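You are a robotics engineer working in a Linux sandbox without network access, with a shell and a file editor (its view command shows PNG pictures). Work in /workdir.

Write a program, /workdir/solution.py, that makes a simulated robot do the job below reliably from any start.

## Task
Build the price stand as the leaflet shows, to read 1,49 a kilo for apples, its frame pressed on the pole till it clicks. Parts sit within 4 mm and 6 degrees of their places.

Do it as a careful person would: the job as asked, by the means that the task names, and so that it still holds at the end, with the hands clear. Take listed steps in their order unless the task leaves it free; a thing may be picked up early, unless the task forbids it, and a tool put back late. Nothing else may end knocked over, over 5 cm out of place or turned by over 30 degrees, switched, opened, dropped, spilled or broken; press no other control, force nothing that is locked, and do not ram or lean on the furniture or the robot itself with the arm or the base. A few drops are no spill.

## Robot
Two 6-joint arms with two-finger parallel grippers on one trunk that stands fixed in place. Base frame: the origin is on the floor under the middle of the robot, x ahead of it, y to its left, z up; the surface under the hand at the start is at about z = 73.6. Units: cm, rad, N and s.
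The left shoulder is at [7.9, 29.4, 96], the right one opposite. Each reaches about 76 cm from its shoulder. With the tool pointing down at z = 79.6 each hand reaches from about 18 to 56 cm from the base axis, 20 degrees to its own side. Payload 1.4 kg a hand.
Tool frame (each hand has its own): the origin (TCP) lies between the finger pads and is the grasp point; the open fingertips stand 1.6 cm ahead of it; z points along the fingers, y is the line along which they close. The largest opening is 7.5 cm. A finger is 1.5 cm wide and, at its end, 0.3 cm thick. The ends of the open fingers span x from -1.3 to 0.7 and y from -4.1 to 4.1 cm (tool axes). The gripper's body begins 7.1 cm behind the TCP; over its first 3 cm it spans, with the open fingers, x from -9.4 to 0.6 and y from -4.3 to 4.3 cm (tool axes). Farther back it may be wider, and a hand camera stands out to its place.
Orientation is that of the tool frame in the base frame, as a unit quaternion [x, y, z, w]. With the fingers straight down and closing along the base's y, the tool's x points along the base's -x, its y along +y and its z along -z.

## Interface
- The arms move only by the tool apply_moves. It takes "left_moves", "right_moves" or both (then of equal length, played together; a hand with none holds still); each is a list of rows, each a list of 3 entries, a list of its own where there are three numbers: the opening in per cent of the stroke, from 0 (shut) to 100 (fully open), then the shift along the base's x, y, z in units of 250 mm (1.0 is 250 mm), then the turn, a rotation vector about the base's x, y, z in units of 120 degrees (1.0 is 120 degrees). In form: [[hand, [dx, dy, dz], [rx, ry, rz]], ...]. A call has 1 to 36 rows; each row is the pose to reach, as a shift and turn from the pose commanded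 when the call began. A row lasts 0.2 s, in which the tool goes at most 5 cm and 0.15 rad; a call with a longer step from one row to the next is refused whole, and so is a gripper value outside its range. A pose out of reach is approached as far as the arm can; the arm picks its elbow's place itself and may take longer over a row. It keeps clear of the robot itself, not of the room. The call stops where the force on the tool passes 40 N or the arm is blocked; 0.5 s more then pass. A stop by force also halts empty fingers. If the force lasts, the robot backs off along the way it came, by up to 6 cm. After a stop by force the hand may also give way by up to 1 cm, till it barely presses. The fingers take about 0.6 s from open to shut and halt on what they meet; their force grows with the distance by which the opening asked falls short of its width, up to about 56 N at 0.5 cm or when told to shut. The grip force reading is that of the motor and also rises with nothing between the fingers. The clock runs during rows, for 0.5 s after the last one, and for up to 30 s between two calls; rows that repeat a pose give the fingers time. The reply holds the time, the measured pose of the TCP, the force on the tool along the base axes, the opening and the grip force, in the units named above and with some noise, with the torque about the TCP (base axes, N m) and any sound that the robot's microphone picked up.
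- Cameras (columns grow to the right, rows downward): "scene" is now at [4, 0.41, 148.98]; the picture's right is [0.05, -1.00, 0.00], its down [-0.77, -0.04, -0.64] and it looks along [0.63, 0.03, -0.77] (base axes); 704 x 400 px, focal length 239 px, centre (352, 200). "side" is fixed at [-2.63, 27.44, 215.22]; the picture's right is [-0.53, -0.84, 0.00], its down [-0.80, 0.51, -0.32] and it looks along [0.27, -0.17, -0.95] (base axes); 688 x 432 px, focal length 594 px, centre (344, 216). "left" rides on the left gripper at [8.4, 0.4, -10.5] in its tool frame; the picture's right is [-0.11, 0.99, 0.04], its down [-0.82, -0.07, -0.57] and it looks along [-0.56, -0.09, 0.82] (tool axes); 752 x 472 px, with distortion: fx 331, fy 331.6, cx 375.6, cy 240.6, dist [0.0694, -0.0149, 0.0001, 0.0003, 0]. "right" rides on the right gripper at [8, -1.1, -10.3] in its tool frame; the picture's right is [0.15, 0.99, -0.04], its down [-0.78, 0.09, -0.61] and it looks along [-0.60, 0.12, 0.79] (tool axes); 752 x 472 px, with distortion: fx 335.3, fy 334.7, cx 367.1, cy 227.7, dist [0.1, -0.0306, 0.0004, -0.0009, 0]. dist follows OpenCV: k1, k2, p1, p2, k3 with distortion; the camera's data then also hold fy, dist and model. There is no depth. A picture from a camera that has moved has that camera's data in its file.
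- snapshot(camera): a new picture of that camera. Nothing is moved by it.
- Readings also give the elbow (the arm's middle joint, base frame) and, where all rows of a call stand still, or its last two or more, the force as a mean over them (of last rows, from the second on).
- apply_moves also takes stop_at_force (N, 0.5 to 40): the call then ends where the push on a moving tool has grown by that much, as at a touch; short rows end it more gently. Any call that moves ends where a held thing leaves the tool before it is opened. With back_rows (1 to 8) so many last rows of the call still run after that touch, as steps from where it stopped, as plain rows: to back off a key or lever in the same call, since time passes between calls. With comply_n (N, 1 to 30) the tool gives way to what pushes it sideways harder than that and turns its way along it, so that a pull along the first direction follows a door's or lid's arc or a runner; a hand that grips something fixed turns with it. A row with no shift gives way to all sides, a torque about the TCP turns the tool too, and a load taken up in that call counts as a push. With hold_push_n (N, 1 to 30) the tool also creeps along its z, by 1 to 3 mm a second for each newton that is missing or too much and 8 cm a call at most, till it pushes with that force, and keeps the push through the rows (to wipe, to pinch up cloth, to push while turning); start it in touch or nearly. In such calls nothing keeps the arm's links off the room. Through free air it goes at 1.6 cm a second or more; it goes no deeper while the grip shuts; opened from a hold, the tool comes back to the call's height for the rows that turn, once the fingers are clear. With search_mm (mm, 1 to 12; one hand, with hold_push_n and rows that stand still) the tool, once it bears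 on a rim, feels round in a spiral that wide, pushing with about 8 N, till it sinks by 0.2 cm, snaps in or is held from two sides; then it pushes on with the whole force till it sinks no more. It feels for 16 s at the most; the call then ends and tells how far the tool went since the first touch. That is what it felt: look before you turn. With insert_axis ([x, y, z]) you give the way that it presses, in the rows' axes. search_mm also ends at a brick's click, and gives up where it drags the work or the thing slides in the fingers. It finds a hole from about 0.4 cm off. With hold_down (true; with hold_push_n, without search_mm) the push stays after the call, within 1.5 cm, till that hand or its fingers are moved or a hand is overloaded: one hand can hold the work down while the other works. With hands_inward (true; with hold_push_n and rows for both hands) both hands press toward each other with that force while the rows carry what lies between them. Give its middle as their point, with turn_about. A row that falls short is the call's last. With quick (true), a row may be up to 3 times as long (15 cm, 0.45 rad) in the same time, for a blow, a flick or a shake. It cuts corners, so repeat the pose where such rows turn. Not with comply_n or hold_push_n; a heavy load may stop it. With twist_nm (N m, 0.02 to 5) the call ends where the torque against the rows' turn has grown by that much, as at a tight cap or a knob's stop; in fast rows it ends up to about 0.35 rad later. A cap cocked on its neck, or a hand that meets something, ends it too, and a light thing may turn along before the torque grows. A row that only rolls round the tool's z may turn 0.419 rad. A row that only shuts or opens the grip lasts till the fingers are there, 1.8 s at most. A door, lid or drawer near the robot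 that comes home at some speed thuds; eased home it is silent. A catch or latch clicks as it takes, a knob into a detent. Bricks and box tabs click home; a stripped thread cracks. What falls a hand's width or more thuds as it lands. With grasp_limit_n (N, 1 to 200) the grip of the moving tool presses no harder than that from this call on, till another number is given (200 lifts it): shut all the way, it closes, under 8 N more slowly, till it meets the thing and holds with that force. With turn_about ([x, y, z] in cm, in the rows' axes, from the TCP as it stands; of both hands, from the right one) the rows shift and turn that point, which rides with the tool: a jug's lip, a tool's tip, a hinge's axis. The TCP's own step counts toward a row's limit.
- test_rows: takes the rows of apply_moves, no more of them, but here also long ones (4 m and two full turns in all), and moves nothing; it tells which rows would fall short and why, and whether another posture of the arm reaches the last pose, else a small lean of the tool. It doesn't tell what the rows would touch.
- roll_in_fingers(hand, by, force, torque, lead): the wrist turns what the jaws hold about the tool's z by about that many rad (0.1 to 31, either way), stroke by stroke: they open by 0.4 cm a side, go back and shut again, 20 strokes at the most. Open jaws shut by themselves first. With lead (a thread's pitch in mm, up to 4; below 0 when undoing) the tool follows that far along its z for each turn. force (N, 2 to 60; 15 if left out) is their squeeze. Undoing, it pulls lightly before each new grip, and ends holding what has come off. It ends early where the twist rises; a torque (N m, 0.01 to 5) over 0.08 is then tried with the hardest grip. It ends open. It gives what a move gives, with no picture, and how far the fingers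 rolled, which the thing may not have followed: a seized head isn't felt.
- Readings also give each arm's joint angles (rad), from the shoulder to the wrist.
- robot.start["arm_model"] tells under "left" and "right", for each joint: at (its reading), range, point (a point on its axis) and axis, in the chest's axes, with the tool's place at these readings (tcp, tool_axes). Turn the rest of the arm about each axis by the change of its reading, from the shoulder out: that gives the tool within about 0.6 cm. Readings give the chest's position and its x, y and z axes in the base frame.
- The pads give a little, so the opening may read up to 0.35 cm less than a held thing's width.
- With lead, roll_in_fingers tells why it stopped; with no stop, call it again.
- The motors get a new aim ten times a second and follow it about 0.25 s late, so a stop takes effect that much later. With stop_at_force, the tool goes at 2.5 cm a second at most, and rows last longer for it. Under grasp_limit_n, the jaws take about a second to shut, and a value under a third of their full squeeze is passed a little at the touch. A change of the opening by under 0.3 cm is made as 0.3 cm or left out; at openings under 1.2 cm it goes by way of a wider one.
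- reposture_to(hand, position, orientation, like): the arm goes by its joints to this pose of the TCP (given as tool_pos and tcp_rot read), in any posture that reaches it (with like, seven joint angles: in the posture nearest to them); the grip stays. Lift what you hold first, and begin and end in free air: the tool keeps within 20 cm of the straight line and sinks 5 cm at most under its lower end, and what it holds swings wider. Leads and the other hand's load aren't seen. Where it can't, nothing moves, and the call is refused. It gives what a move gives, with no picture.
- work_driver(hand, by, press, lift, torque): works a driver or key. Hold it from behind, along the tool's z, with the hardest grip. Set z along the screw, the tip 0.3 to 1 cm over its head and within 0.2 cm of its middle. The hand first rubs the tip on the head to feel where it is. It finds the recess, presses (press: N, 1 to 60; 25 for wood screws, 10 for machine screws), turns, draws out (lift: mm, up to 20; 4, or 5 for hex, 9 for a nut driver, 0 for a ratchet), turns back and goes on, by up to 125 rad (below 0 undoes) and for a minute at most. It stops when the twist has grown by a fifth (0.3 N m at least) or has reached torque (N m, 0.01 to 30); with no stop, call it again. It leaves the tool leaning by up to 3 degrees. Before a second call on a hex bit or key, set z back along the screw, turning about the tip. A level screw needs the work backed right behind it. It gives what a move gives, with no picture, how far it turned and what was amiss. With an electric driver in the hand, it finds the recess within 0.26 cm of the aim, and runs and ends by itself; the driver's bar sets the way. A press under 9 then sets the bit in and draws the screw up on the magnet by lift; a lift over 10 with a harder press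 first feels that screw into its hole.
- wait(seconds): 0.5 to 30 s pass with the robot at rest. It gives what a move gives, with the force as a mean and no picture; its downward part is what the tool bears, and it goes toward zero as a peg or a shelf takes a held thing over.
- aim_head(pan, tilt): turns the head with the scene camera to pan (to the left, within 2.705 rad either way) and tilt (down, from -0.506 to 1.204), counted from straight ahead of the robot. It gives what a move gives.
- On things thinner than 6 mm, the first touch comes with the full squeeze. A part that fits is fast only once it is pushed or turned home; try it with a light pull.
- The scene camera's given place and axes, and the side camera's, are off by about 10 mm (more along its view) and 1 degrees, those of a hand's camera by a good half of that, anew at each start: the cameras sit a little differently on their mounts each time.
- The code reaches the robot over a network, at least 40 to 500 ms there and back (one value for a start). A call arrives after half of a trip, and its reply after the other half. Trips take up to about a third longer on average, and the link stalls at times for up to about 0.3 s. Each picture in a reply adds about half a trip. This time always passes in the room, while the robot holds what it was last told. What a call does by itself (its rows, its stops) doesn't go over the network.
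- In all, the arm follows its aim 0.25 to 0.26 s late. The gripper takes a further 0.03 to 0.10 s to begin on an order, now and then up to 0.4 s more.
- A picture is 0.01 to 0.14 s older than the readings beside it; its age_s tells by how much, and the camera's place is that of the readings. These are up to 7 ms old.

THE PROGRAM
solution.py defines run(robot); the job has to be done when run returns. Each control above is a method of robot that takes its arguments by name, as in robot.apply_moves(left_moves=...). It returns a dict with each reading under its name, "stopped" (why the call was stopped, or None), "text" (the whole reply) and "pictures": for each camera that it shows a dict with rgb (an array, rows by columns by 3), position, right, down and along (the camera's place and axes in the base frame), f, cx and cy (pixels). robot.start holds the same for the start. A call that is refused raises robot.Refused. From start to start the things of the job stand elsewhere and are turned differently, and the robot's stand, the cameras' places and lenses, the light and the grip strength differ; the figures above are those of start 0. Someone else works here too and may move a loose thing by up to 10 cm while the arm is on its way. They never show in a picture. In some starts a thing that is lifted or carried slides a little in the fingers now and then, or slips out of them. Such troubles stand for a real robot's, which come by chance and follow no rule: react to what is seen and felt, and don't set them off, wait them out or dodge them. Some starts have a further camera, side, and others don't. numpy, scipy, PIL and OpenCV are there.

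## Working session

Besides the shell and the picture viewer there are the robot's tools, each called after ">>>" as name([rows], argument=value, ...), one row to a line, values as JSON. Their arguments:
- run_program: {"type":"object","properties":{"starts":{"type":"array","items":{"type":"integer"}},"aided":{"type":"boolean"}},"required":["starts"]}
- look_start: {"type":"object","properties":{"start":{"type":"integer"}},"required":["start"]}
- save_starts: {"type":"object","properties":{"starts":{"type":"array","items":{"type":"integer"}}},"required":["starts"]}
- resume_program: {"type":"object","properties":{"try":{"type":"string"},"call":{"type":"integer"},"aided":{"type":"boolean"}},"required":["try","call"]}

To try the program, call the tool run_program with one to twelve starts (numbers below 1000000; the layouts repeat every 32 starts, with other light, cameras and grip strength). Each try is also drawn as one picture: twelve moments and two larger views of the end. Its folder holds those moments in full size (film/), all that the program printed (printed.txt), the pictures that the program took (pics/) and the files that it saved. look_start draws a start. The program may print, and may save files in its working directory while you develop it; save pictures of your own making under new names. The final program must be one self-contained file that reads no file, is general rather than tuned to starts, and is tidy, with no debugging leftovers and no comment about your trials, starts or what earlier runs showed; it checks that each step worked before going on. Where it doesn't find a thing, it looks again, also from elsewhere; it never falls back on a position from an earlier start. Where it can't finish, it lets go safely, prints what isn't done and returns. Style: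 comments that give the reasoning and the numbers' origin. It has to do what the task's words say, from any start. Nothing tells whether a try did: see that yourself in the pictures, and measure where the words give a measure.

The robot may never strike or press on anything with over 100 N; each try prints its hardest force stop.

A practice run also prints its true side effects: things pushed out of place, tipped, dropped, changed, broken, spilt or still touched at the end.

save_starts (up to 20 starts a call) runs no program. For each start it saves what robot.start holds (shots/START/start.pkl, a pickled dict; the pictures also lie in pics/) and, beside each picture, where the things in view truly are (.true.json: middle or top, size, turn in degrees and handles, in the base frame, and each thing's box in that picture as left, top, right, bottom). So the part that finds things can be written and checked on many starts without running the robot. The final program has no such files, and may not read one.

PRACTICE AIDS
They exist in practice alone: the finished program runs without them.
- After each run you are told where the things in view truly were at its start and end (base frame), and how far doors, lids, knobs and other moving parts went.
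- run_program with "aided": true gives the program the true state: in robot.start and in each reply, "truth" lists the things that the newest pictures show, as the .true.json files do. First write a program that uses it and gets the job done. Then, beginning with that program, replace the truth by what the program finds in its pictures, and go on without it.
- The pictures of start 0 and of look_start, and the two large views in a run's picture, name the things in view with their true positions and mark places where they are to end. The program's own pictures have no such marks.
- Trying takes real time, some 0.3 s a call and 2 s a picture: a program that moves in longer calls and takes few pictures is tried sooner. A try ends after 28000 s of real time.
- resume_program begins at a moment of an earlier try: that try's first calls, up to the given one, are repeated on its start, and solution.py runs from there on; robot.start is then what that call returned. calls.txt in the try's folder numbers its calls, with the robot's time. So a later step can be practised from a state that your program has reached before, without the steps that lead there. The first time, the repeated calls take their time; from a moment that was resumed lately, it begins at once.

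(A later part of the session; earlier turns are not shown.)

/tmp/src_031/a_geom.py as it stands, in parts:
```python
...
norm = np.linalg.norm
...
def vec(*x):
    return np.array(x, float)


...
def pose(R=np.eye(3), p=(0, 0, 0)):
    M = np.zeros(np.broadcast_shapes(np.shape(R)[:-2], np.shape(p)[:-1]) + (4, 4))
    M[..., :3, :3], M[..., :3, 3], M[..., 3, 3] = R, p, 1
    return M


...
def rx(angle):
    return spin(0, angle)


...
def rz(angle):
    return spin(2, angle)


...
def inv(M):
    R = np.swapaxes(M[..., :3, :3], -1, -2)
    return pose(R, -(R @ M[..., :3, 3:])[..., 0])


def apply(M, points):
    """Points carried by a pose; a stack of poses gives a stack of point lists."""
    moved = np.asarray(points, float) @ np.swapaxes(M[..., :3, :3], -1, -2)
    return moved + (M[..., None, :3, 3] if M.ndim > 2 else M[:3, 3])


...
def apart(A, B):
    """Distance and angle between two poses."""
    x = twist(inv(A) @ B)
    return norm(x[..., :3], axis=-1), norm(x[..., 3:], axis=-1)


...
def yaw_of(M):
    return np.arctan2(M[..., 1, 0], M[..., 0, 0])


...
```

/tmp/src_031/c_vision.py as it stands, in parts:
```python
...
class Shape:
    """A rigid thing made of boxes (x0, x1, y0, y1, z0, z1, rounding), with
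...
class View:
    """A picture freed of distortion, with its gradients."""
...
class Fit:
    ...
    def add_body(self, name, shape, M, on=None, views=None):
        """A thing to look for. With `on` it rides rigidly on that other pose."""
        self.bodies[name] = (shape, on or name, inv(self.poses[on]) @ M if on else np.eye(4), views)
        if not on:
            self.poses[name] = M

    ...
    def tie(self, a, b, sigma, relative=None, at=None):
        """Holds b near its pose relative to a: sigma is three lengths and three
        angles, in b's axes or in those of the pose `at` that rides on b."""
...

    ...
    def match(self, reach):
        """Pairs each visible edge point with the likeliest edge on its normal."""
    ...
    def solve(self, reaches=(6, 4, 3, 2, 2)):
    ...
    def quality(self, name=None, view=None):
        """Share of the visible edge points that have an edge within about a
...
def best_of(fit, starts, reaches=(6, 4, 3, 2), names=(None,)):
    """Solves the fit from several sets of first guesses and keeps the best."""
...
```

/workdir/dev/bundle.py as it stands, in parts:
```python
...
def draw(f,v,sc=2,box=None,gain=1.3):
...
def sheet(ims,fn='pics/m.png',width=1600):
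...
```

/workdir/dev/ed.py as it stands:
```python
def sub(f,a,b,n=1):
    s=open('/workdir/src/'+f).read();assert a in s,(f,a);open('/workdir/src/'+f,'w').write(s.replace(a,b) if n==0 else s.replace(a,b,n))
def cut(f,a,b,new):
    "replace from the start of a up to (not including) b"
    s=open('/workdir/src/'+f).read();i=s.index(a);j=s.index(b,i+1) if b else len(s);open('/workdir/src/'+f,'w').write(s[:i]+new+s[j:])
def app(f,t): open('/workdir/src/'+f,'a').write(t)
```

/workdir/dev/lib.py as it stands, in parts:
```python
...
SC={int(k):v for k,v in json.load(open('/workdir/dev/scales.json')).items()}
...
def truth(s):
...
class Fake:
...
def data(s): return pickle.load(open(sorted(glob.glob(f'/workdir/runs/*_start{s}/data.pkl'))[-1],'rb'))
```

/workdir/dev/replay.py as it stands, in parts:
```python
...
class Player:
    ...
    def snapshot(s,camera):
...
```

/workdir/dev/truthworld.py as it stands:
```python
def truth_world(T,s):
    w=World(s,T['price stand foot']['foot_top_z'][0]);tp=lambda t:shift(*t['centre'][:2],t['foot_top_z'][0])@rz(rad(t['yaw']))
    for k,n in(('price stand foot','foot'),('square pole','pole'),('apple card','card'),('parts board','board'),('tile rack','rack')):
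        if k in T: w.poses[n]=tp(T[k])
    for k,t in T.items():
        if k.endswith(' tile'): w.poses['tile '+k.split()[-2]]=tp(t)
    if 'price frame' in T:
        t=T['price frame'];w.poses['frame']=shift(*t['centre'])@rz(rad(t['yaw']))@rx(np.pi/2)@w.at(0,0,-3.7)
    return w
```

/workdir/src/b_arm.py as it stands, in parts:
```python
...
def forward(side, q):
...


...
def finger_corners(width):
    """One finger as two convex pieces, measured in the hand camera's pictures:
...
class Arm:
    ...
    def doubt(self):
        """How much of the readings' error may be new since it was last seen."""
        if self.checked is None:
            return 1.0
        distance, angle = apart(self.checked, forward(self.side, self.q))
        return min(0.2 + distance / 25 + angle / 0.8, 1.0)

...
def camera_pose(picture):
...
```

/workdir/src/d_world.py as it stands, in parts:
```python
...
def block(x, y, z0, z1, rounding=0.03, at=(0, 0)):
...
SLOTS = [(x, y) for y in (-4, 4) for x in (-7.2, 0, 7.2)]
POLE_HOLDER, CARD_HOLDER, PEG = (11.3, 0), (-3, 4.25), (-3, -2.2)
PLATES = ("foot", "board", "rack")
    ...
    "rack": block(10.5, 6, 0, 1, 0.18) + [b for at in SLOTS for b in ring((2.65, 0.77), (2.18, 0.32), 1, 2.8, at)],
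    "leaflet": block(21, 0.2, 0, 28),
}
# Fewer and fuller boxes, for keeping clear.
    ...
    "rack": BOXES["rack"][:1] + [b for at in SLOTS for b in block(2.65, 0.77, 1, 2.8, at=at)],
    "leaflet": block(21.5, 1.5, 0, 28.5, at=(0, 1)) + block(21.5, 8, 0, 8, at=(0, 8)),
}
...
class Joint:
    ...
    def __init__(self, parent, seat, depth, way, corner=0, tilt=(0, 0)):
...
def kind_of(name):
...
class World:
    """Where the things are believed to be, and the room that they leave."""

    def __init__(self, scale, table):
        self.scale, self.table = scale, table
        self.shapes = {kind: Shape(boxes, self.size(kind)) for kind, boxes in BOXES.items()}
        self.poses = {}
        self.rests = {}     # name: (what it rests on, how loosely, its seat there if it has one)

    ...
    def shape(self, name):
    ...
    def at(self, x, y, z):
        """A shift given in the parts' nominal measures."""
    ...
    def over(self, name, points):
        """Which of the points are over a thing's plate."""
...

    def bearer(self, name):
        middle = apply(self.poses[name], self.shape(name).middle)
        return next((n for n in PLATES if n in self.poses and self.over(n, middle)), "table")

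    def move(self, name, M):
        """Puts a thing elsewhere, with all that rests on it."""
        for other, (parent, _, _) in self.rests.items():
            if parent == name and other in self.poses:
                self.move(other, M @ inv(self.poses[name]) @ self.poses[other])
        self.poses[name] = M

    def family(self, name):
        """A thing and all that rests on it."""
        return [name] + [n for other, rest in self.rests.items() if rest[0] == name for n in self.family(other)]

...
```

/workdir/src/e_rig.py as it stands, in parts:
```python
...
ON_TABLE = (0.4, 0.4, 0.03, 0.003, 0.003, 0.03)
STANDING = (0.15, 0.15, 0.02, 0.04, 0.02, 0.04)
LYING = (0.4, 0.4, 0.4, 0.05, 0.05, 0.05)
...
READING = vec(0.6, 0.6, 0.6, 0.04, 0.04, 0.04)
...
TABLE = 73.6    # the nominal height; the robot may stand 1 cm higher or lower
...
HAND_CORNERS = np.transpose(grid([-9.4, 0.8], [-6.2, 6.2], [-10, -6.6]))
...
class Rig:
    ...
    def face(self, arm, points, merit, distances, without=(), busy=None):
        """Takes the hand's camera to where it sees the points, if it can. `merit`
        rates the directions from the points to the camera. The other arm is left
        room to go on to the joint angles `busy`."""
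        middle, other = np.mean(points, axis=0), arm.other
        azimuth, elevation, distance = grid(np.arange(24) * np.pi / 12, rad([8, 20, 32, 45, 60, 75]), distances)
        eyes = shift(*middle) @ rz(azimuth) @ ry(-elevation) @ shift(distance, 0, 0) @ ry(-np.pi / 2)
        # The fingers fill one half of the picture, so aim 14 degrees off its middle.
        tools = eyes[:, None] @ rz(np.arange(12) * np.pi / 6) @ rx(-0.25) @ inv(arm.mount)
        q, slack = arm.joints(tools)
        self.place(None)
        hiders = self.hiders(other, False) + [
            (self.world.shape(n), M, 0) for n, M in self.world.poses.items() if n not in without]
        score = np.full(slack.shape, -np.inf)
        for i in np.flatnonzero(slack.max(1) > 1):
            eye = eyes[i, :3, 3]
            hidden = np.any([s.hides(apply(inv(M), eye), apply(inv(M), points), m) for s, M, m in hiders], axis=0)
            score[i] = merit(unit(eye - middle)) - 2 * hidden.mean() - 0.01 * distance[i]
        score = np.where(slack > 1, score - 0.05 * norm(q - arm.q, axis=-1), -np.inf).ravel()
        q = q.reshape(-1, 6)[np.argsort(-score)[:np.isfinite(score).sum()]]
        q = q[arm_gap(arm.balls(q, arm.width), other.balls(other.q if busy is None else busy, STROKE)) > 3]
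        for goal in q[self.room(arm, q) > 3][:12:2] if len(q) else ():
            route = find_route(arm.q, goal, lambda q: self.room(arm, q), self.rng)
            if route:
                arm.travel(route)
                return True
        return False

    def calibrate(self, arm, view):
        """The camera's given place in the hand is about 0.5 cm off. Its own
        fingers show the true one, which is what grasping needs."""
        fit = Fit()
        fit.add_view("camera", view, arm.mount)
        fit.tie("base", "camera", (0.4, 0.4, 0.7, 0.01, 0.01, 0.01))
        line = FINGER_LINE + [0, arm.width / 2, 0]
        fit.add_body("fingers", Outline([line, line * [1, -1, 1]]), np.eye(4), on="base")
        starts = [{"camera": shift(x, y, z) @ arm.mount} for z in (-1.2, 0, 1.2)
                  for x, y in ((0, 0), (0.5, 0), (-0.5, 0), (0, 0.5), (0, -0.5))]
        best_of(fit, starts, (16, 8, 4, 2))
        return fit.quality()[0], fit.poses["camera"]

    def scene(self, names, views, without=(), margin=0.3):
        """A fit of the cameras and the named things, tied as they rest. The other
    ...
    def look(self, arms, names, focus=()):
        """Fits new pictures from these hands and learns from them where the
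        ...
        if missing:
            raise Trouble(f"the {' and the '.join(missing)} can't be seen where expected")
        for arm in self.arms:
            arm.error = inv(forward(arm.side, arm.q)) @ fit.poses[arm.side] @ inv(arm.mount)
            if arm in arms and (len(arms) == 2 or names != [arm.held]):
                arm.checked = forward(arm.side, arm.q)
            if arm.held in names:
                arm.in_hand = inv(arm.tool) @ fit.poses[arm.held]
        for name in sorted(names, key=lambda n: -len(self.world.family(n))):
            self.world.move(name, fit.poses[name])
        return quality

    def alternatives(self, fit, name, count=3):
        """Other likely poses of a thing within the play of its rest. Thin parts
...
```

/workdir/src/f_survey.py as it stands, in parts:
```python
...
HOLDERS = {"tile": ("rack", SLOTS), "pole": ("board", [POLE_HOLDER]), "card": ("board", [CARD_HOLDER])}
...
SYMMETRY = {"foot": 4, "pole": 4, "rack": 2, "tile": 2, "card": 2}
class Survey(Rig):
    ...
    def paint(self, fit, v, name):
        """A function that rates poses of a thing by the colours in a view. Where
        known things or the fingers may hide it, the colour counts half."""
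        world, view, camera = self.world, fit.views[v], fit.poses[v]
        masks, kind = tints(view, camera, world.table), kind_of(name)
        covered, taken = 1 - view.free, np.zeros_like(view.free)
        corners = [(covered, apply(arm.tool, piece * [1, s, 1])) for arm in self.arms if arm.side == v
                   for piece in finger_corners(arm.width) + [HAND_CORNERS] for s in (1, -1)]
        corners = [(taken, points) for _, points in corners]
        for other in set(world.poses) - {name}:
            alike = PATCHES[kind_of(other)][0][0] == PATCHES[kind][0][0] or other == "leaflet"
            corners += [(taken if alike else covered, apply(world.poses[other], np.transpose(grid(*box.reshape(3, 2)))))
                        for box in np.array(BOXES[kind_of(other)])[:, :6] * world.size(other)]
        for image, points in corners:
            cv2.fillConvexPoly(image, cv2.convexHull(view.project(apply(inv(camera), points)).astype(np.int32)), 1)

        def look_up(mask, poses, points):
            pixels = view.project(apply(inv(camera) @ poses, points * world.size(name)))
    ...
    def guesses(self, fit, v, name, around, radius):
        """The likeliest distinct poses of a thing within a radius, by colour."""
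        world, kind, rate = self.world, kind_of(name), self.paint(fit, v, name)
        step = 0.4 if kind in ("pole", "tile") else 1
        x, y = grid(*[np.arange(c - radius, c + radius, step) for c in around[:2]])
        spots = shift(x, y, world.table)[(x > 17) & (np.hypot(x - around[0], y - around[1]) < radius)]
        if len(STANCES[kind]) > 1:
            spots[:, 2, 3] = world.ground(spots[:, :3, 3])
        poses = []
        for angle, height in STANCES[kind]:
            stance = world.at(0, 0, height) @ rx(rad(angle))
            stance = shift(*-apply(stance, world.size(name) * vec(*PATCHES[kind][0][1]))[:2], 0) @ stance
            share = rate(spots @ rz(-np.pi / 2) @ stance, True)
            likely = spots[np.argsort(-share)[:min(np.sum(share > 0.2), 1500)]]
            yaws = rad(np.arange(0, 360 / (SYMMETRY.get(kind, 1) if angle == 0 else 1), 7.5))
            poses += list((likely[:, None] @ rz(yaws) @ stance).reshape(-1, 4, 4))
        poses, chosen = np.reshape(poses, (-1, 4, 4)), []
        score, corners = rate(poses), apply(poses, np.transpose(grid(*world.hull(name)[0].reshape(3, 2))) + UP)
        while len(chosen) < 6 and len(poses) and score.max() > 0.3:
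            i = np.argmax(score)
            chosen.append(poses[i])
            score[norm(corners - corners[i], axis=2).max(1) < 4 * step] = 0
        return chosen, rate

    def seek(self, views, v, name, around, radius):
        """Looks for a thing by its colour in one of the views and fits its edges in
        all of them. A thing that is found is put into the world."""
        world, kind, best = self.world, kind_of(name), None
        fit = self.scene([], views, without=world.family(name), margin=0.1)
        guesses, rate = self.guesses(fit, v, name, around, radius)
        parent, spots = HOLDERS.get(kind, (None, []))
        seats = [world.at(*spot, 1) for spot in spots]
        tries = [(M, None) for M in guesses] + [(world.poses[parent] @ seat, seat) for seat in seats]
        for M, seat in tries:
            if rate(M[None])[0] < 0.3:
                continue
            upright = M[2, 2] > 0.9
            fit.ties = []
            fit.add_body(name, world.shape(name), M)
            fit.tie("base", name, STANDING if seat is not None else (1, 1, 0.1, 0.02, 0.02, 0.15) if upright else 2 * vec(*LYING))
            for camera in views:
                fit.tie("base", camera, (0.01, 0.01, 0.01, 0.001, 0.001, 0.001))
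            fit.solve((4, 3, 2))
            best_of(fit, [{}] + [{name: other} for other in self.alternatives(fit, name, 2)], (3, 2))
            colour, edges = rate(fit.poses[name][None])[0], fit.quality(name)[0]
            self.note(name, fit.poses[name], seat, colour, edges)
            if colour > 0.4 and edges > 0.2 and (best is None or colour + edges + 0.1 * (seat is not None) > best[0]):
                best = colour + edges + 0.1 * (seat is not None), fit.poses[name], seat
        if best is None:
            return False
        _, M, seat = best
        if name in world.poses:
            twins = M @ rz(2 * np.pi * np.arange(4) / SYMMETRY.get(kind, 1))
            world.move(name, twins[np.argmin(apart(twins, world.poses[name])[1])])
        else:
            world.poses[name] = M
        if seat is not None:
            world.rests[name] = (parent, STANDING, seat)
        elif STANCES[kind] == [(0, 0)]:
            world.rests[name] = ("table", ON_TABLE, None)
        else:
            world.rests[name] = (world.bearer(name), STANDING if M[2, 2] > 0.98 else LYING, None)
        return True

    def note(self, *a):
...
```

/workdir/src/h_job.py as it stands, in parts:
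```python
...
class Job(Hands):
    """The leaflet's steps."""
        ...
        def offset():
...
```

View /workdir/pics/m.png

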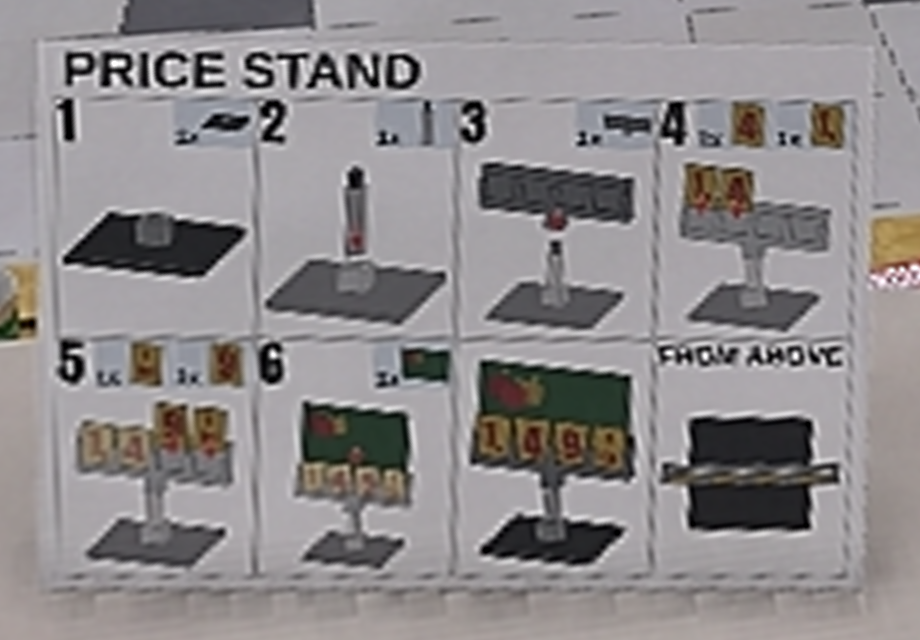

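```bash
cd /workdir; cat > /tmp/e.py <<'E'
exec(open('dev/ed.py').read())
sub('d_world.py','''    "leaflet": block(21, 0.2, 0, 28),
''','''    "leaflet": block(21, 0.2, 0, 28) + [[-20.1, 20.1, -0.25, 0, z - 0.05, z + 0.05, 0] for z in (0.9, 12.9, 25)]
    + [[x - 0.05, x + 0.05, -0.25, 0, 0.9, 25, 0] for x in np.linspace(-20.1, 20.1, 5)],     # its printed lines
''')
sub('d_world.py','''block(21.5, 1.5, 0, 28.5, at=(0, 1)) + block(21.5, 8, 0, 8, at=(0, 8)),''','''block(21.5, 7, 0, 28.5, at=(0, 6.3)),''')
sub('b_arm.py','''        if self.checked is None:
            return 1.0
''','''        if self.checked is None:
            return 2.0      # at first the things' places are as unsure
''')
sub('e_rig.py','so aim 14 degrees off','so aim 19 degrees off')
sub('e_rig.py','rx(-0.25)','rx(-0.33)')
cut('f_survey.py','        corners = [(covered, apply(arm.tool','        for other in set(world.poses)','''        corners = [(taken, apply(arm.tool, piece * [1, s, 1])) for arm in self.arms if arm.side == v
                   for piece in finger_corners(arm.width) + [HAND_CORNERS] for s in (1, -1)]
''')
cut('f_survey.py','    def seek(self',None,'''    def seek(self, views, v, name, around, radius):
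        """Looks for a thing by its colour in one of the views and fits its edges in
        all of them. A thing that is found is put into the world."""
        world, kind, found = self.world, kind_of(name), []
        fit = self.scene([], views, without=world.family(name), margin=0.1)
        guesses, rate = self.guesses(fit, v, name, around, radius)
        before = world.poses.get(name)
        for M in guesses + [before] * (before is not None):
            if rate(M[None])[0] < 0.3:
                continue
            fit.ties = []
            fit.add_body(name, world.shape(name), M)
            fit.tie("base", name, (1, 1, 0.1, 0.02, 0.02, 0.15) if M[2, 2] > 0.9 else 2 * vec(*LYING))
            for camera in views:
                fit.tie("base", camera, READING / 50)
            fit.solve((4, 3, 2))
            best_of(fit, [{}] + [{name: other} for other in self.alternatives(fit, name, 2)], (3, 2))
            colour, edges = rate(fit.poses[name][None])[0], fit.quality(name)[0]
            self.note(name, fit.poses[name], colour, edges)
            if colour > 0.4 and edges > 0.2:
                found.append((colour + edges, fit.poses[name]))
        if found:
            M = max(found, key=lambda hit: hit[0])[1]
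            twins = M @ rz(2 * np.pi * np.arange(4) / SYMMETRY.get(kind, 1))
            world.settle(name, twins[np.argmin(apart(twins, rz(-np.pi / 2) if before is None else before)[1])])
        return bool(found)

    def note(self, *a):
        pass

    def overview(self, pan=0.1):
        """A picture of the whole table from the head."""
        self.robot.aim_head(pan=pan, tilt=0.95)
        picture = self.robot.snapshot(camera="scene")["pictures"]["scene"]
        self.head = camera_pose(picture)
        return {"scene": View(picture)}

    def merge(self, views, names):
        """Fits things and cameras together. Pictures leave the size and the place
        of the whole open; those follow from where the cameras and the table
        should be."""
        for _ in range(4):
            old, fit = self.world, self.scene(names, views).solve((5, 3, 2))
            read = {"scene": self.head, **{arm.side: forward(arm.side, arm.q) @ arm.mount for arm in self.arms}}
            rows = [vec(0, 0, 1, old.table, TABLE) / 0.6, vec(0, 0, 0, 1, 1) / 0.06]
            for v in views:
                rows += list(np.c_[np.eye(3), fit.poses[v][:3, 3], read[v][:3, 3]] / (1.5 if v == "scene" else 0.8))
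            *offset, growth = np.linalg.lstsq(np.array(rows)[:, :4], np.array(rows)[:, 4], rcond=None)[0]
            poses = {n: pose(M[:3, :3], growth * M[:3, 3] + offset) for n, M in fit.poses.items()}
            self.world = World(old.scale * growth, growth * old.table + offset[2], old.poses, old.rests)
            self.world.update({name: poses[name] for name in names})
            self.head_error = inv(self.head) @ poses["scene"]
            for arm in self.arms:
                if arm.side in views:
                    arm.error = arm.mount @ inv(read[arm.side]) @ poses[arm.side] @ inv(arm.mount)
''')
sub('d_world.py','''    def __init__(self, scale, table):
        self.scale, self.table = scale, table''','''    def __init__(self, scale, table, poses=(), rests=()):
        self.scale, self.table = scale, table''')
sub('d_world.py','''        self.poses = {}
        self.rests = {}     #''','''        self.poses = dict(poses)
        self.rests = dict(rests)    #''')
sub('d_world.py','''    def family(self, name):''','''    def update(self, poses):
        for name in sorted(poses, key=lambda n: -len(self.family(n))):
            self.move(name, poses[name])

    def settle(self, name, M):
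        """Notes a thing as resting loosely where it was found."""
        self.move(name, M)
        if name in PLATES or name == "leaflet":
            self.rests[name] = ("table", ON_TABLE if name in PLATES else LYING, None)
            return
        plate = next((n for n in PLATES if n in self.poses and self.over(n, apply(M, self.shape(name).middle))), "table")
        self.rests[name] = (plate, STANDING if M[2, 2] > 0.9 else LYING, None)

    def family(self, name):''')
cut('d_world.py','    def bearer(','    def move(','')
sub('e_rig.py','''        for name in sorted(names, key=lambda n: -len(self.world.family(n))):
            self.world.move(name, fit.poses[name])
''','''        self.world.update({name: fit.poses[name] for name in names})
''')
sub('f_survey.py','''            poses += list((likely[:, None] @ rz(yaws)''','''            yaws = yaws[np.sin(yaws) < -0.5] if kind == "leaflet" else yaws     # it is read from the front
            poses += list((likely[:, None] @ rz(yaws)''')
E
python3 /tmp/e.py
cat > dev/sv1.py <<'E'
exec(open('dev/lib.py').read())
ims=[]
def errs(w,tw):
    return ' '.join(f'{n}:{(w.poses[n]-tw.poses[n])[:3,3].round(1)}' for n in ('foot','board','rack','frame') if n in w.poses and n in tw.poses)
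for s in map(int,sys.argv[1:]):
    d=data(s);T=d['truth'];tw=truth_world(T,SC[s%32])
    g=Job(Fake(d['start']));p=d['head']['pictures']['scene'];g.head=camera_pose(p);views={'scene':View(p)};t=time.time()
    for a in g.arms: ql,a.mount=g.calibrate(a,View(d['start']['pictures'][a.side]))
    for n in ('foot','board','rack','leaflet','frame'): g.seek(views,'scene',n,(48,0),62)
    g.merge(views,list(PLATES));w=g.world
    print(s,f'scale {tw.scale:.3f} head {w.scale/tw.scale:.3f} dz {w.table-tw.table:.1f}',errs(w,tw))
    for k,(pl,spots) in HOLDERS.items():
        for i,sp in enumerate(spots): w.settle(k+(f' {i}' if k=='tile' else ''),w.poses[pl]@w.at(*sp,1))
    for a,n in((g.right,'rack'),(g.left,'board')):
        if a.side not in d: continue
        a.q,a.width=d[a.side]['q'],d[a.side]['width'];views[a.side]=View(d[a.side]['pic']);g.view=lambda c:views[c]
        q=g.look([a],list(PLATES));print('   ',a.side,{k:round(float(v),2) for k,v in q.items()})
    g.merge(views,list(PLATES));w=g.world
    print(f'    all {w.scale/tw.scale:.3f} dz {w.table-tw.table:.1f}',errs(w,tw),'%.0fs'%(time.time()-t))
    g.view=g.last=None;pickle.dump((g.__dict__,views.keys().__len__()),open(f'/tmp/sv{s}.pkl','wb'))
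    f=g.scene(list(w.poses),views);f.match(2);ims+=[draw(f,v,1.5 if v=='scene' else .8,True,1) for v in views]
sheet(ims,width=1900)
E
python3 dev/sv1.py $(seq 96 107) | sed 's/  */ /g'
```

```text
96 scale 0.962 head 0.997 dz -0.0 foot:[ 1.1 -0.5 -0. ] board:[ 1.1 -0.8 -0. ] rack:[ 0.8 -0.5 -0. ] frame:[ 1.8 -0.7 -0.1]
 right {'foot': 0.82, 'board': 0.88, 'rack': 0.71}
 left {'foot': 0.83, 'board': 0.78, 'rack': 0.0}
 all 0.995 dz 0.4 foot:[ 0.3 -0. 0.4] board:[ 0.4 -0.2 0.4] rack:[0. 0.1 0.4] frame:[ 1. -0.1 0.2] 7s
97 scale 0.993 head 1.017 dz -0.4 foot:[ 0.3 -1.6 -0.4] board:[ 0.7 -1.5 -0.4] rack:[-0.3 -2.1 -0.4] frame:[ 0.8 -2. -0.8]
 right {'foot': 0.75, 'board': 0.0, 'rack': 0.72}
 left {'foot': 0.89, 'board': 0.59, 'rack': 0.0}
 all 1.000 dz -0.3 foot:[ 0.1 -0.1 -0.3] board:[ 0.5 -0.2 -0.3] rack:[-0.4 -0.2 -0.3] frame:[ 0.8 -2. -0.8] 7s
98 scale 1.007 head 0.977 dz 0.4 foot:[-0.1 0.2 0.4] board:[-0. -0.6 0.4] rack:[-0.7 0.6 0.4] frame:[-0.3 0.2 -0.6]
 right {'foot': 0.99, 'board': 0.83, 'rack': 0.77}
 left {'foot': 0.79, 'board': 0.67, 'rack': 0.39}
 all 0.987 dz 0.3 foot:[0.4 0.3 0.3] board:[ 0.5 -0.2 0.3] rack:[-0.1 0.2 0.3] frame:[-0.3 0.2 -0.6] 8s
99 scale 0.990 head 0.987 dz -0.6 foot:[-1.2 2.4 -0.6] board:[-1.7 2. -0.6] rack:[-1.2 2.5 -0.6] frame:[-1.2 4.4 -0.3]
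 right {'foot': 0.87, 'board': 0.96, 'rack': 0.74}
 left {'foot': 0.9, 'board': 0.67, 'rack': 0.0}
 all 1.003 dz -0.4 foot:[ 0.5 0.4 -0.4] board:[ 0.1 0.4 -0.4] rack:[ 0.7 0.2 -0.4] frame:[-1.2 4.4 -0.3] 7s
100 scale 0.948 head 1.017 dz -1.0 foot:[ 1.6 0.1 -1. ] board:[ 1.3 0.6 -1. ] rack:[ 1.4 -0.2 -1. ] frame:[ 3.1 1.2 -2.1]
 right {'foot': 0.81, 'board': 0.83, 'rack': 0.72}
 left {'foot': 0.76, 'board': 0.59, 'rack': 0.0}
 all 1.012 dz -0.7 foot:[ 0.6 0.4 -0.7] board:[ 0.4 0.7 -0.7] rack:[ 0.4 0.1 -0.7] frame:[ 3.1 1.2 -2.1] 6s
101 scale 0.997 head 1.008 dz 0.3 foot:[ 1. -0.4 0.3] board:[ 1. -0.1 0.3] rack:[ 1.2 -0.3 0.3] frame:[-0. -0.6 0.7]
 right {'foot': 0.86, 'board': 0.71, 'rack': 0.61}
 left {'foot': 0.0, 'board': 0.7, 'rack': 0.73}
 all 0.993 dz 0.2 foot:[-0. -0.3 0.2] board:[-0.4 -0.2 0.2] rack:[-0. -0.1 0.2] frame:[-0. -0.6 0.7] 7s
102 scale 1.059 head 0.997 dz 0.5 foot:[-1.4 2.7 0.5] board:[-1.9 2.6 0.5] rack:[-2.4 2.9 0.5] frame:[-2.1 2.1 1.1]
 right {'foot': 0.66, 'board': 0.72, 'rack': 0.2}
 left {'foot': 0.91, 'board': 0.6, 'rack': 0.0}
 all 0.986 dz 0.6 foot:[0.2 0.7 0.6] board:[0. 0.4 0.6] rack:[0.1 1. 0.6] frame:[-2.1 2.1 1.1] 6s
103 scale 0.945 head 0.990 dz 0.3 foot:[0.6 0.7 0.3] board:[-0.2 0.4 0.3] rack:[0.9 0.9 0.3] frame:[ 0.8 1. -0.4]
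 right {'foot': 0.88, 'board': 0.0, 'rack': 0.71}
 left {'foot': 0.87, 'board': 0.72, 'rack': 0.67}
 all 0.990 dz 0.2 foot:[0.1 0.8 0.2] board:[-0.4 0.5 0.2] rack:[0.5 0.9 0.2] frame:[ 0.8 1. -0.4] 7s
104 scale 0.924 head 1.024 dz -1.1 foot:[ 2.4 -0.2 -1.1] board:[ 2.3 0.1 -1.1] rack:[ 1.2 0.2 -1.1] frame:[ 1.5 0.7 -2.9]
 right {'foot': 0.9, 'board': 0.0, 'rack': 0.69}
 left {'foot': 0.88, 'board': 0.73, 'rack': 0.89}
 all 1.008 dz -0.6 foot:[ 0.3 -0.3 -0.6] board:[ 0.7 -0.2 -0.6] rack:[ 0.1 -0.5 -0.6] frame:[ 1.5 0.7 -2.9] 7s
105 scale 0.993 head 1.028 dz -0.4 foot:[ 1. -0.7 -0.4] board:[ 1.4 -0.1 -0.4] rack:[ 0.9 -1.3 -0.4] frame:[ 1.7 -0.9 -0.6]
 right {'foot': 0.91, 'board': 0.85, 'rack': 0.74}
 left {'foot': 0.98, 'board': 0.63, 'rack': 0.0}
 all 1.017 dz -0.3 foot:[ 0.4 -0.1 -0.3] board:[ 0.7 0.2 -0.3] rack:[ 0.3 -0.6 -0.3] frame:[ 1.7 -0.9 -0.6] 6s
106 scale 1.038 head 0.990 dz -1.0 foot:[ 0.4 -1.7 -1. ] board:[-0.6 -1.8 -1. ] rack:[-0.3 -2. -1. ] frame:[ 0.5 -0.7 -1. ]
 right {'foot': 0.8, 'board': 0.0, 'rack': 0.65}
 left {'foot': 0.84, 'board': 0.76, 'rack': 0.46}
 all 1.009 dz -0.7 foot:[ 0.5 -0.6 -0.6] board:[ 0.2 -0.3 -0.7] rack:[ 0.6 -1. -0.7] frame:[ 0.5 -0.7 -1. ] 6s
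107 scale 0.968 head 0.993 dz -0.5 foot:[ 1.4 1.4 -0.5] board:[ 1.2 1.1 -0.5] rack:[ 1.6 1.5 -0.5] frame:[ 2.2 3. -1.6]
 right {'foot': 0.9, 'board': 0.9, 'rack': 0.74}
 left {'foot': 0.89, 'board': 0.73, 'rack': 0.0}
 all 0.993 dz -0.1 foot:[ 0.7 0.4 -0.1] board:[ 0.4 0.1 -0.1] rack:[ 0.8 0.4 -0.1] frame:[ 2.2 3. -1.6] 7s
```

```bash
cd /workdir; python3 dev/sv1.py 102 104 >/dev/null
```

```text
(no output)
```

View /workdir/pics/m.png

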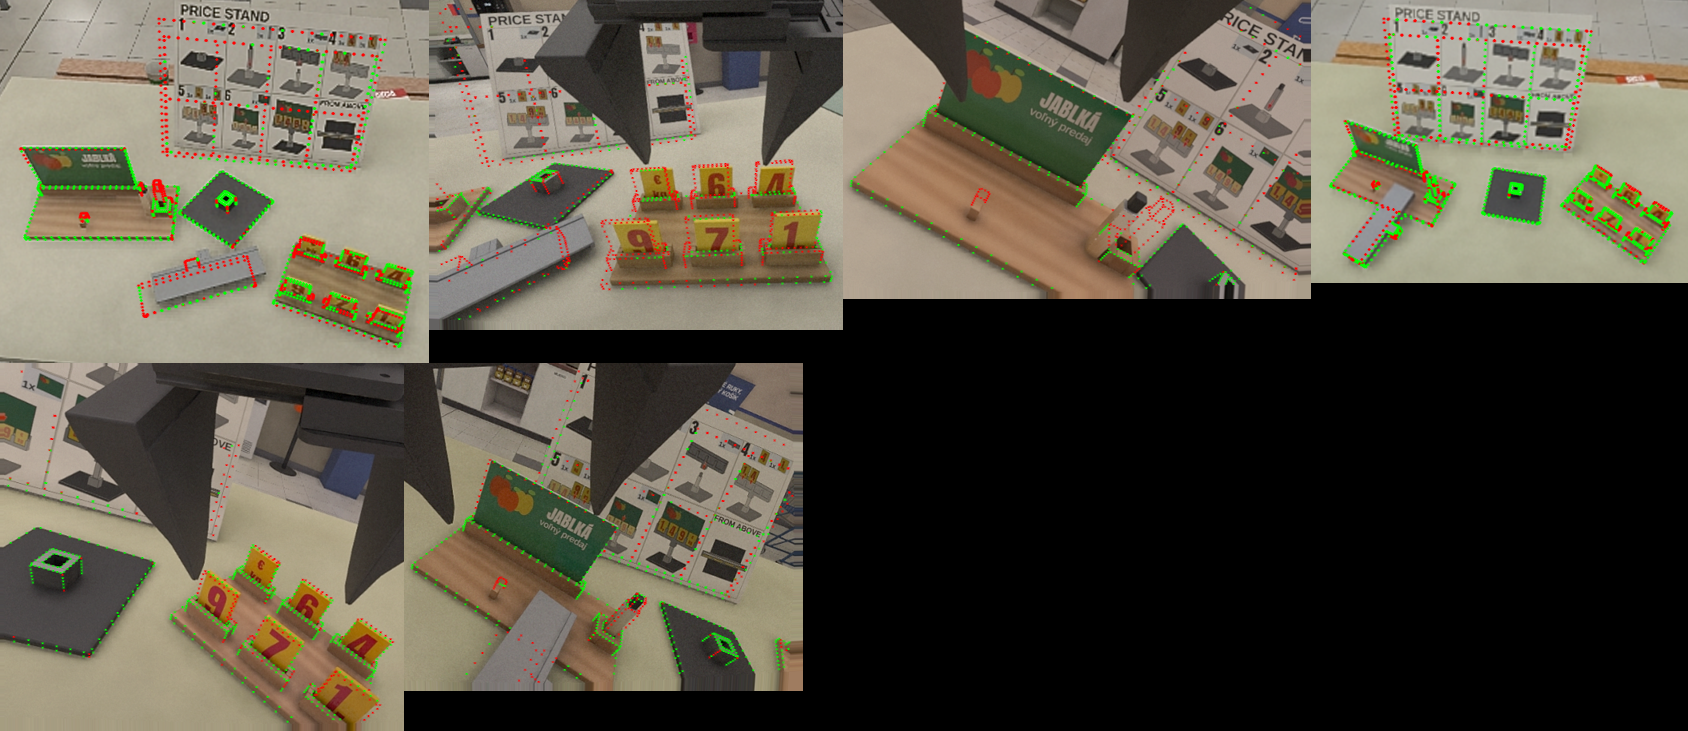

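```bash
cd /workdir; cat > dev/sv1.py <<'E'
exec(open('dev/lib.py').read())
ims=[]
def errs(w,tw,names=PLATES):
    return ' '.join(f'{n}:{(w.poses[n]-tw.poses[n])[:3,3].round(1)}' for n in names if n in w.poses and n in tw.poses)
for s in map(int,sys.argv[1:]):
    d=data(s);T=d['truth'];tw=truth_world(T,SC[s%32])
    g=Job(Fake(d['start']));p=d['head']['pictures']['scene'];g.head=camera_pose(p);views={'scene':View(p)};t=time.time()
    for a in g.arms: ql,a.mount=g.calibrate(a,View(d['start']['pictures'][a.side]))
    for n in PLATES: g.seek(views,'scene',n,(48,0),62)
    w=g.world
    for k,(pl,spots) in HOLDERS.items():
        for i,sp in enumerate(spots): w.settle(k+(f' {i}' if k=='tile' else ''),w.poses[pl]@w.at(*sp,1))
    g.merge(views,list(w.poses));w=g.world
    for n in ('leaflet','frame'): g.seek(views,'scene',n,(48,0),62)
    out=f'{s} head {w.scale/tw.scale:.3f}'
    for a,n in((g.right,'rack'),(g.left,'board')):
        if a.side not in d: continue
        a.q,a.width=d[a.side]['q'],d[a.side]['width'];views[a.side]=View(d[a.side]['pic']);g.view=lambda c:views[c]
        q=g.look([a],list(PLATES),[n]);out+=f' {n} {q[n]:.2f}'
    g.merge(views,list(PLATES));w=g.world
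    out+=f' all {w.scale/tw.scale:.3f} '+errs(w,tw)
    notes={};g.note=lambda n,M,c,e:notes.setdefault(n,[]).append((round(float(c+e),2),round(float(c),2)))
    for n in list(w.poses):
        if n in PLATES: continue
        v='scene' if n in('leaflet','frame') else 'right' if 'tile' in n else 'left'
        ok=g.seek(views,v,n,apply(w.poses[n],w.shape(n).middle),3.5 if 'tile' in n else 7)
    out+='\n    '
    for n in w.poses:
        if n in PLATES: continue
        pl='rack' if 'tile' in n else 'board';rel=lambda w,n:apply(inv(w.poses[pl])@w.poses[n],w.shape(n).middle)/w.scale
        e=min([norm(rel(w,n)-rel(tw,m)) for m in tw.poses if kind_of(m)==kind_of(n)]+[9])
        out+=f" {n[-5:].split()[-1]} {max(notes.get(n,[0]))} {e:.1f}"
    print(out,'%.0fs'%(time.time()-t))
    f=g.scene(list(w.poses),views)
    f.add_body('peg',Shape(block(.5,.5,1,2.6),w.scale),w.poses['board']@w.at(-3,-3.7,0));f.tie('board','peg',(1,1,.3,.001,.001,.001));f.solve((6,4,3,2));print('    peg',(inv(f.poses['board'])@f.poses['peg'])[:3,3]/w.scale,f.quality('peg')[0].round(2))
    g.view=g.last=g.note=None;pickle.dump((g.__dict__,views),open(f'/tmp/sv{s}.pkl','wb')) if not [v.maps.clear() for v in views.values()]==0 else 0
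    ims+=[draw(f,v,1.5 if v=='scene' else .8,True,1) for v in views]
sheet(ims,width=1900)
E
python3 dev/sv1.py $(seq 96 101) | sed 's/  */ /g' > /tmp/o1 & python3 dev/sv1.py $(seq 102 107) | sed 's/  */ /g' >/tmp/o2; wait; cat /tmp/o1 /tmp/o2; df -h /tmp | tail -1
```

```text
96 head 1.001 rack 0.73 board 0.78 all 0.995 foot:[ 0.3 -0. 0.4] board:[ 0.4 -0.2 0.4] rack:[-0. 0.1 0.4]
 0 (1.63, 0.9) 0.1 1 (1.7, 0.9) 0.2 2 (1.65, 0.9) 0.3 3 (1.62, 0.85) 0.2 4 (1.56, 0.89) 0.0 5 (1.55, 0.88) 0.2 pole (1.43, 0.89) 0.1 card (1.56, 0.76) 0.2 aflet (1.26, 0.83) 9.0 frame (1.47, 0.76) 0.1 18s
 peg [-2.98 -3.56 -0.07] 0.59
97 head 1.015 rack 0.71 board 0.61 all 1.001 foot:[ 0.2 -0.1 -0.3] board:[ 0.5 -0.2 -0.3] rack:[-0.4 -0.2 -0.3]
 0 (1.54, 0.83) 0.1 1 (1.62, 0.85) 0.2 2 (1.57, 0.85) 0.2 3 (1.4, 0.63) 0.4 4 (1.56, 0.87) 0.1 5 (1.32, 0.65) 0.0 pole (1.32, 0.65) 0.1 card (1.6, 0.78) 0.2 aflet (1.23, 0.75) 9.0 frame (1.61, 0.85) 0.1 15s
 peg [-2.96 -3.59 -0.01] 0.46
98 head 0.972 rack 0.78 board 0.70 all 0.990 foot:[0.4 0.1 0.2] board:[ 0.6 -0.2 0.2] rack:[0. 0.2 0.2]
 0 (1.55, 0.83) 0.2 1 (1.58, 0.79) 0.2 2 (1.41, 0.78) 0.2 3 (1.6, 0.84) 0.0 4 (1.49, 0.84) 0.1 5 (1.52, 0.84) 0.1 pole (1.24, 0.65) 0.1 card (1.52, 0.7) 0.3 aflet (1.08, 0.72) 9.0 frame (1.65, 0.82) 0.2 16s
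 peg [-3.02 -3.53 -0.1 ] 0.59
99 head 0.995 rack 0.75 board 0.68 all 1.003 foot:[ 0.5 0.4 -0.4] board:[ 0.1 0.4 -0.4] rack:[ 0.7 0.2 -0.4]
 0 (1.56, 0.8) 0.1 1 (1.55, 0.74) 0.2 2 (1.39, 0.81) 0.3 3 (1.51, 0.87) 0.1 4 (1.52, 0.88) 0.1 5 (1.51, 0.86) 0.1 pole (1.25, 0.66) 0.1 card (1.57, 0.74) 0.1 aflet (1.12, 0.75) 9.0 frame (1.55, 0.75) 0.2 14s
 peg [-3.01 -3.55 0.02] 0.47
100 head 1.019 rack 0.74 board 0.59 all 1.009 foot:[ 0.4 0.3 -0.6] board:[ 0.2 0.6 -0.6] rack:[ 0.4 0.1 -0.6]
 0 (1.6, 0.83) 0.1 1 (1.66, 0.82) 0.1 2 (1.63, 0.86) 0.2 3 (1.46, 0.82) 0.2 4 (1.49, 0.85) 0.1 5 (1.6, 0.9) 0.1 pole (1.28, 0.79) 0.1 card (1.57, 0.78) 0.1 aflet (1.3, 0.83) 9.0 frame (1.5, 0.83) 0.1 14s
 peg [-2.98 -3.59 -0.03] 0.49
101 head 1.006 rack 0.60 board 0.71 all 0.993 foot:[-0.1 -0.2 0.2] board:[-0.4 -0.2 0.2] rack:[-0.1 -0. 0.2]
 0 (1.53, 0.89) 0.1 1 (1.65, 0.9) 0.1 2 (1.61, 0.9) 0.1 3 (1.55, 0.88) 0.1 4 (1.56, 0.9) 0.1 5 (1.47, 0.81) 0.1 pole (1.06, 0.52) 0.1 card (1.42, 0.66) 0.2 aflet (1.2, 0.78) 9.0 frame (1.47, 0.77) 0.6 13s
 peg [-2.97 -3.58 0.02] 0.44
/dev/vda        252G  2.9G   79G   4% /Traceback (most recent call last):
  File "/workdir/dev/sv1.py", line 19, in <module>
    q=g.look([a],list(PLATES),[n]);out+=f' {n} {q[n]:.2f}'
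  File "/workdir/src/e_rig.py", line 182, in look
    raise Trouble(f"the {' and the '.join(missing)} can't be seen where expected")
Trouble: the rack can't be seen where expected
```

```bash
cd /workdir; sed -i 's/(-3, 4.25), (-3, -2.2)/(-3, 4.25), (-3, -3.57)/' src/d_world.py; cat > /tmp/a.py <<'E'
exec(open('dev/lib.py').read())
s=102;ims=[]
d=data(s);T=d['truth'];tw=truth_world(T,SC[s%32])
g=Job(Fake(d['start']));p=d['head']['pictures']['scene'];g.head=camera_pose(p);views={'scene':View(p)};t=time.time()
for a in g.arms: ql,a.mount=g.calibrate(a,View(d['start']['pictures'][a.side]))
g.note=lambda n,M,c,e:print(n,M[:3,3],np.degrees(yaw_of(M)).round(),c,e) if n=='rack' else 0
for n in PLATES: g.seek(views,'scene',n,(48,0),62)
def show():
    f=g.scene(list(g.world.poses),views);f.match(2);ims.append(draw(f,'scene',4,(330,150,500,290),1))
show();w=g.world
for k,(pl,spots) in HOLDERS.items():
    for i,sp in enumerate(spots): w.settle(k+(f' {i}' if k=='tile' else ''),w.poses[pl]@w.at(*sp,1))
g.merge(views,list(w.poses));show();print(g.world.scale)
sheet(ims)
E
python3 /tmp/a.py
```

```text
rack [ 38.44 -12.26  73.6 ] 78.0 0.7080498402714729 0.3962133395798141
rack [ 38.56 -12.02  73.6 ] 75.0 0.6967296317219733 0.3956201126143802
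rack [ 39.92 -11.6   73.59] 78.0 0.6659111022353172 0.32970447504570183
rack [ 38.49 -12.27  73.61] 78.0 0.7067755430191754 0.40068686169915013
rack [43.52 -9.86 73.6 ] 175.0 0.4986937808990478 0.16967292846077886
rack [ 36.91 -12.21  73.61] 74.0 0.503879099458456 0.38210412495636153
1.0644225496911148
```

View /workdir/pics/m.png

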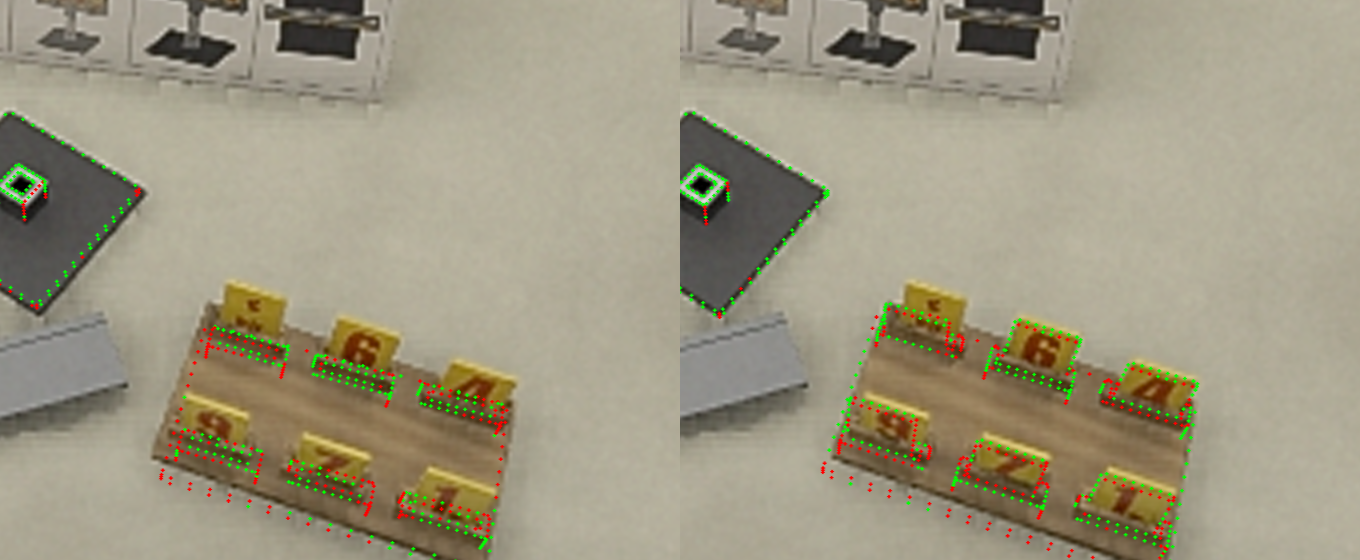

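```bash
cd /workdir; cat > /tmp/e.py <<'E'
exec(open('dev/ed.py').read())
sub('f_survey.py','''            fit.tie("base", name, (1, 1, 0.1''','''            for rider in world.family(name)[1:]:
                fit.add_body(rider, world.shape(rider), M @ inv(before) @ world.poses[rider], on=name)
            fit.tie("base", name, (1, 1, 0.1''')
sub('f_survey.py','''fit.quality(name)[0]
            self.note''','''fit.quality()[0]
            self.note''')
sub('f_survey.py','''            fit.ties = []
''','''            twins = M @ rz(2 * np.pi * np.arange(4) / SYMMETRY.get(kind, 1))
            M, fit.ties = twins[np.argmin(apart(twins, rz(-np.pi / 2) if before is None else before)[1])], []
''')
cut('f_survey.py','''            M = max(found''','''        return bool(found)''','''            world.settle(name, max(found, key=lambda hit: hit[0])[1])
''')
s=open('dev/sv1.py').read()
s=s.replace("    for n in ('leaflet','frame'): g.seek","    for n in PLATES: g.seek(views,'scene',n,w.poses[n][:3,3],5)\n    g.merge(views,list(w.poses));w=g.world\n    for n in ('leaflet','frame'): g.seek")
s=s.replace("q=g.look([a],list(PLATES),[n])","q=g.look([a],[n],[n])").replace("out=f'{s} head {w.scale/tw.scale:.3f}'","out=f'{s} head {w.scale/tw.scale:.3f} '+str([round(float(norm((w.poses[n]-w.poses['foot'])[:3,3]/w.scale-(tw.poses[n]-tw.poses['foot'])[:3,3]/tw.scale)),1) for n in PLATES[1:]])")
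s=s.replace(s[s.index("    f.add_body('peg'"):s.index("    g.view=g.last")],"    f.match(2)\n")
open('dev/sv1.py','w').write(s)
E
python3 /tmp/e.py
python3 dev/sv1.py $(seq 96 101) | sed 's/  */ /g' > /tmp/o1 & python3 dev/sv1.py $(seq 102 107) | sed 's/  */ /g' >/tmp/o2; wait; grep head /tmp/o1|cut -c1-60; cat /tmp/o2
```

```text
96 head 1.000 [0.2, 0.4] rack 0.72 board 0.78 all 0.995 foot
97 head 1.015 [0.3, 0.6] rack 0.71 board 0.68 all 1.002 foot
98 head 0.974 [0.3, 0.4] rack 0.77 board 0.73 all 0.990 foot
99 head 0.999 [0.5, 0.3] rack 0.76 board 0.75 all 1.003 foot
100 head 1.020 [0.4, 0.1] rack 0.76 board 0.66 all 1.009 foo
101 head 1.008 [0.2, 0.2] rack 0.61 board 0.76 all 0.993 foo
102 head 0.994 [0.1, 0.2] rack 0.73 board 0.66 all 0.995 foot:[0.3 0. 0.2] board:[ 0.2 -0.1 0.2] rack:[0.5 0.1 0.2]
 0 (1.57, 0.87) 0.1 1 (1.56, 0.83) 0.2 2 (1.58, 0.86) 0.1 3 (1.53, 0.86) 0.2 4 (1.63, 0.94) 0.2 5 (1.46, 0.84) 0.2 pole (0.93, 0.61) 7.5 card (1.62, 0.82) 0.1 aflet (1.25, 0.83) 9.0 frame (1.48, 0.84) 0.1 19s
103 head 0.990 [1.0, 0.5] rack 0.72 board 0.76 all 0.990 foot:[0.2 0.9 0.2] board:[-0.6 0.6 0.2] rack:[0.7 1.1 0.2]
 0 (1.38, 0.76) 0.1 1 (1.57, 0.85) 0.1 2 (1.58, 0.87) 0.1 3 (1.41, 0.79) 0.2 4 (1.54, 0.84) 0.1 5 (1.44, 0.74) 0.2 pole (1.27, 0.79) 0.1 card (1.51, 0.74) 0.3 aflet (1.17, 0.79) 9.0 frame (1.47, 0.76) 0.2 19s
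104 head 1.014 [0.2, 0.2] rack 0.71 board 0.76 all 1.009 foot:[ 0.5 -0.1 -0.6] board:[ 0.5 0.1 -0.6] rack:[ 0.5 -0.3 -0.6]
 0 (1.54, 0.9) 0.2 1 (1.67, 0.9) 0.2 2 (1.62, 0.89) 0.2 3 (1.51, 0.82) 0.1 4 (1.6, 0.85) 0.1 5 (1.6, 0.85) 0.1 pole (1.41, 0.79) 0.1 card (1.46, 0.68) 0.2 aflet (1.21, 0.78) 9.0 frame (1.43, 0.76) 0.2 20s
105 head 1.026 [0.2, 0.3] rack 0.75 board 0.71 all 1.015 foot:[ 0.5 -0.3 -0.2] board:[ 0.8 -0. -0.3] rack:[ 0.3 -0.7 -0.2]
 0 (1.58, 0.82) 0.1 1 (1.64, 0.81) 0.1 2 (1.6, 0.86) 0.2 3 (1.61, 0.84) 0.1 4 (1.58, 0.86) 0.1 5 (1.5, 0.89) 0.1 pole (1.29, 0.56) 0.0 card (1.62, 0.82) 0.1 aflet (1.0, 0.72) 9.0 frame (1.62, 0.89) 0.2 19s
106 head 1.019 [0.4, 0.3] rack 0.65 board 0.83 all 1.010 foot:[ 0.5 -0.5 -0.7] board:[ 0.1 -0.3 -0.7] rack:[ 0.7 -0.9 -0.7]
 0 (1.54, 0.84) 0.2 1 (1.55, 0.84) 0.2 2 (1.52, 0.85) 0.3 3 (1.63, 0.94) 0.1 4 (1.56, 0.9) 0.1 5 (1.49, 0.88) 0.1 pole (1.17, 0.5) 0.1 card (1.48, 0.72) 0.1 aflet (1.11, 0.7) 9.0 frame (1.51, 0.8) 0.2 20s
107 head 0.989 [0.5, 0.2] rack 0.75 board 0.78 all 0.993 foot:[ 0.6 0.4 -0.1] board:[ 0.3 0.1 -0.1] rack:[ 0.9 0.4 -0.1]
 0 (1.48, 0.78) 0.4 1 (1.71, 0.9) 0.1 2 (1.59, 0.9) 0.2 3 (1.42, 0.78) 0.1 4 (1.38, 0.78) 0.3 5 (1.54, 0.89) 0.1 pole (1.37, 0.75) 0.1 card (1.62, 0.82) 0.2 aflet (1.25, 0.8) 9.0 frame (1.4, 0.65) 0.5 21s
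```

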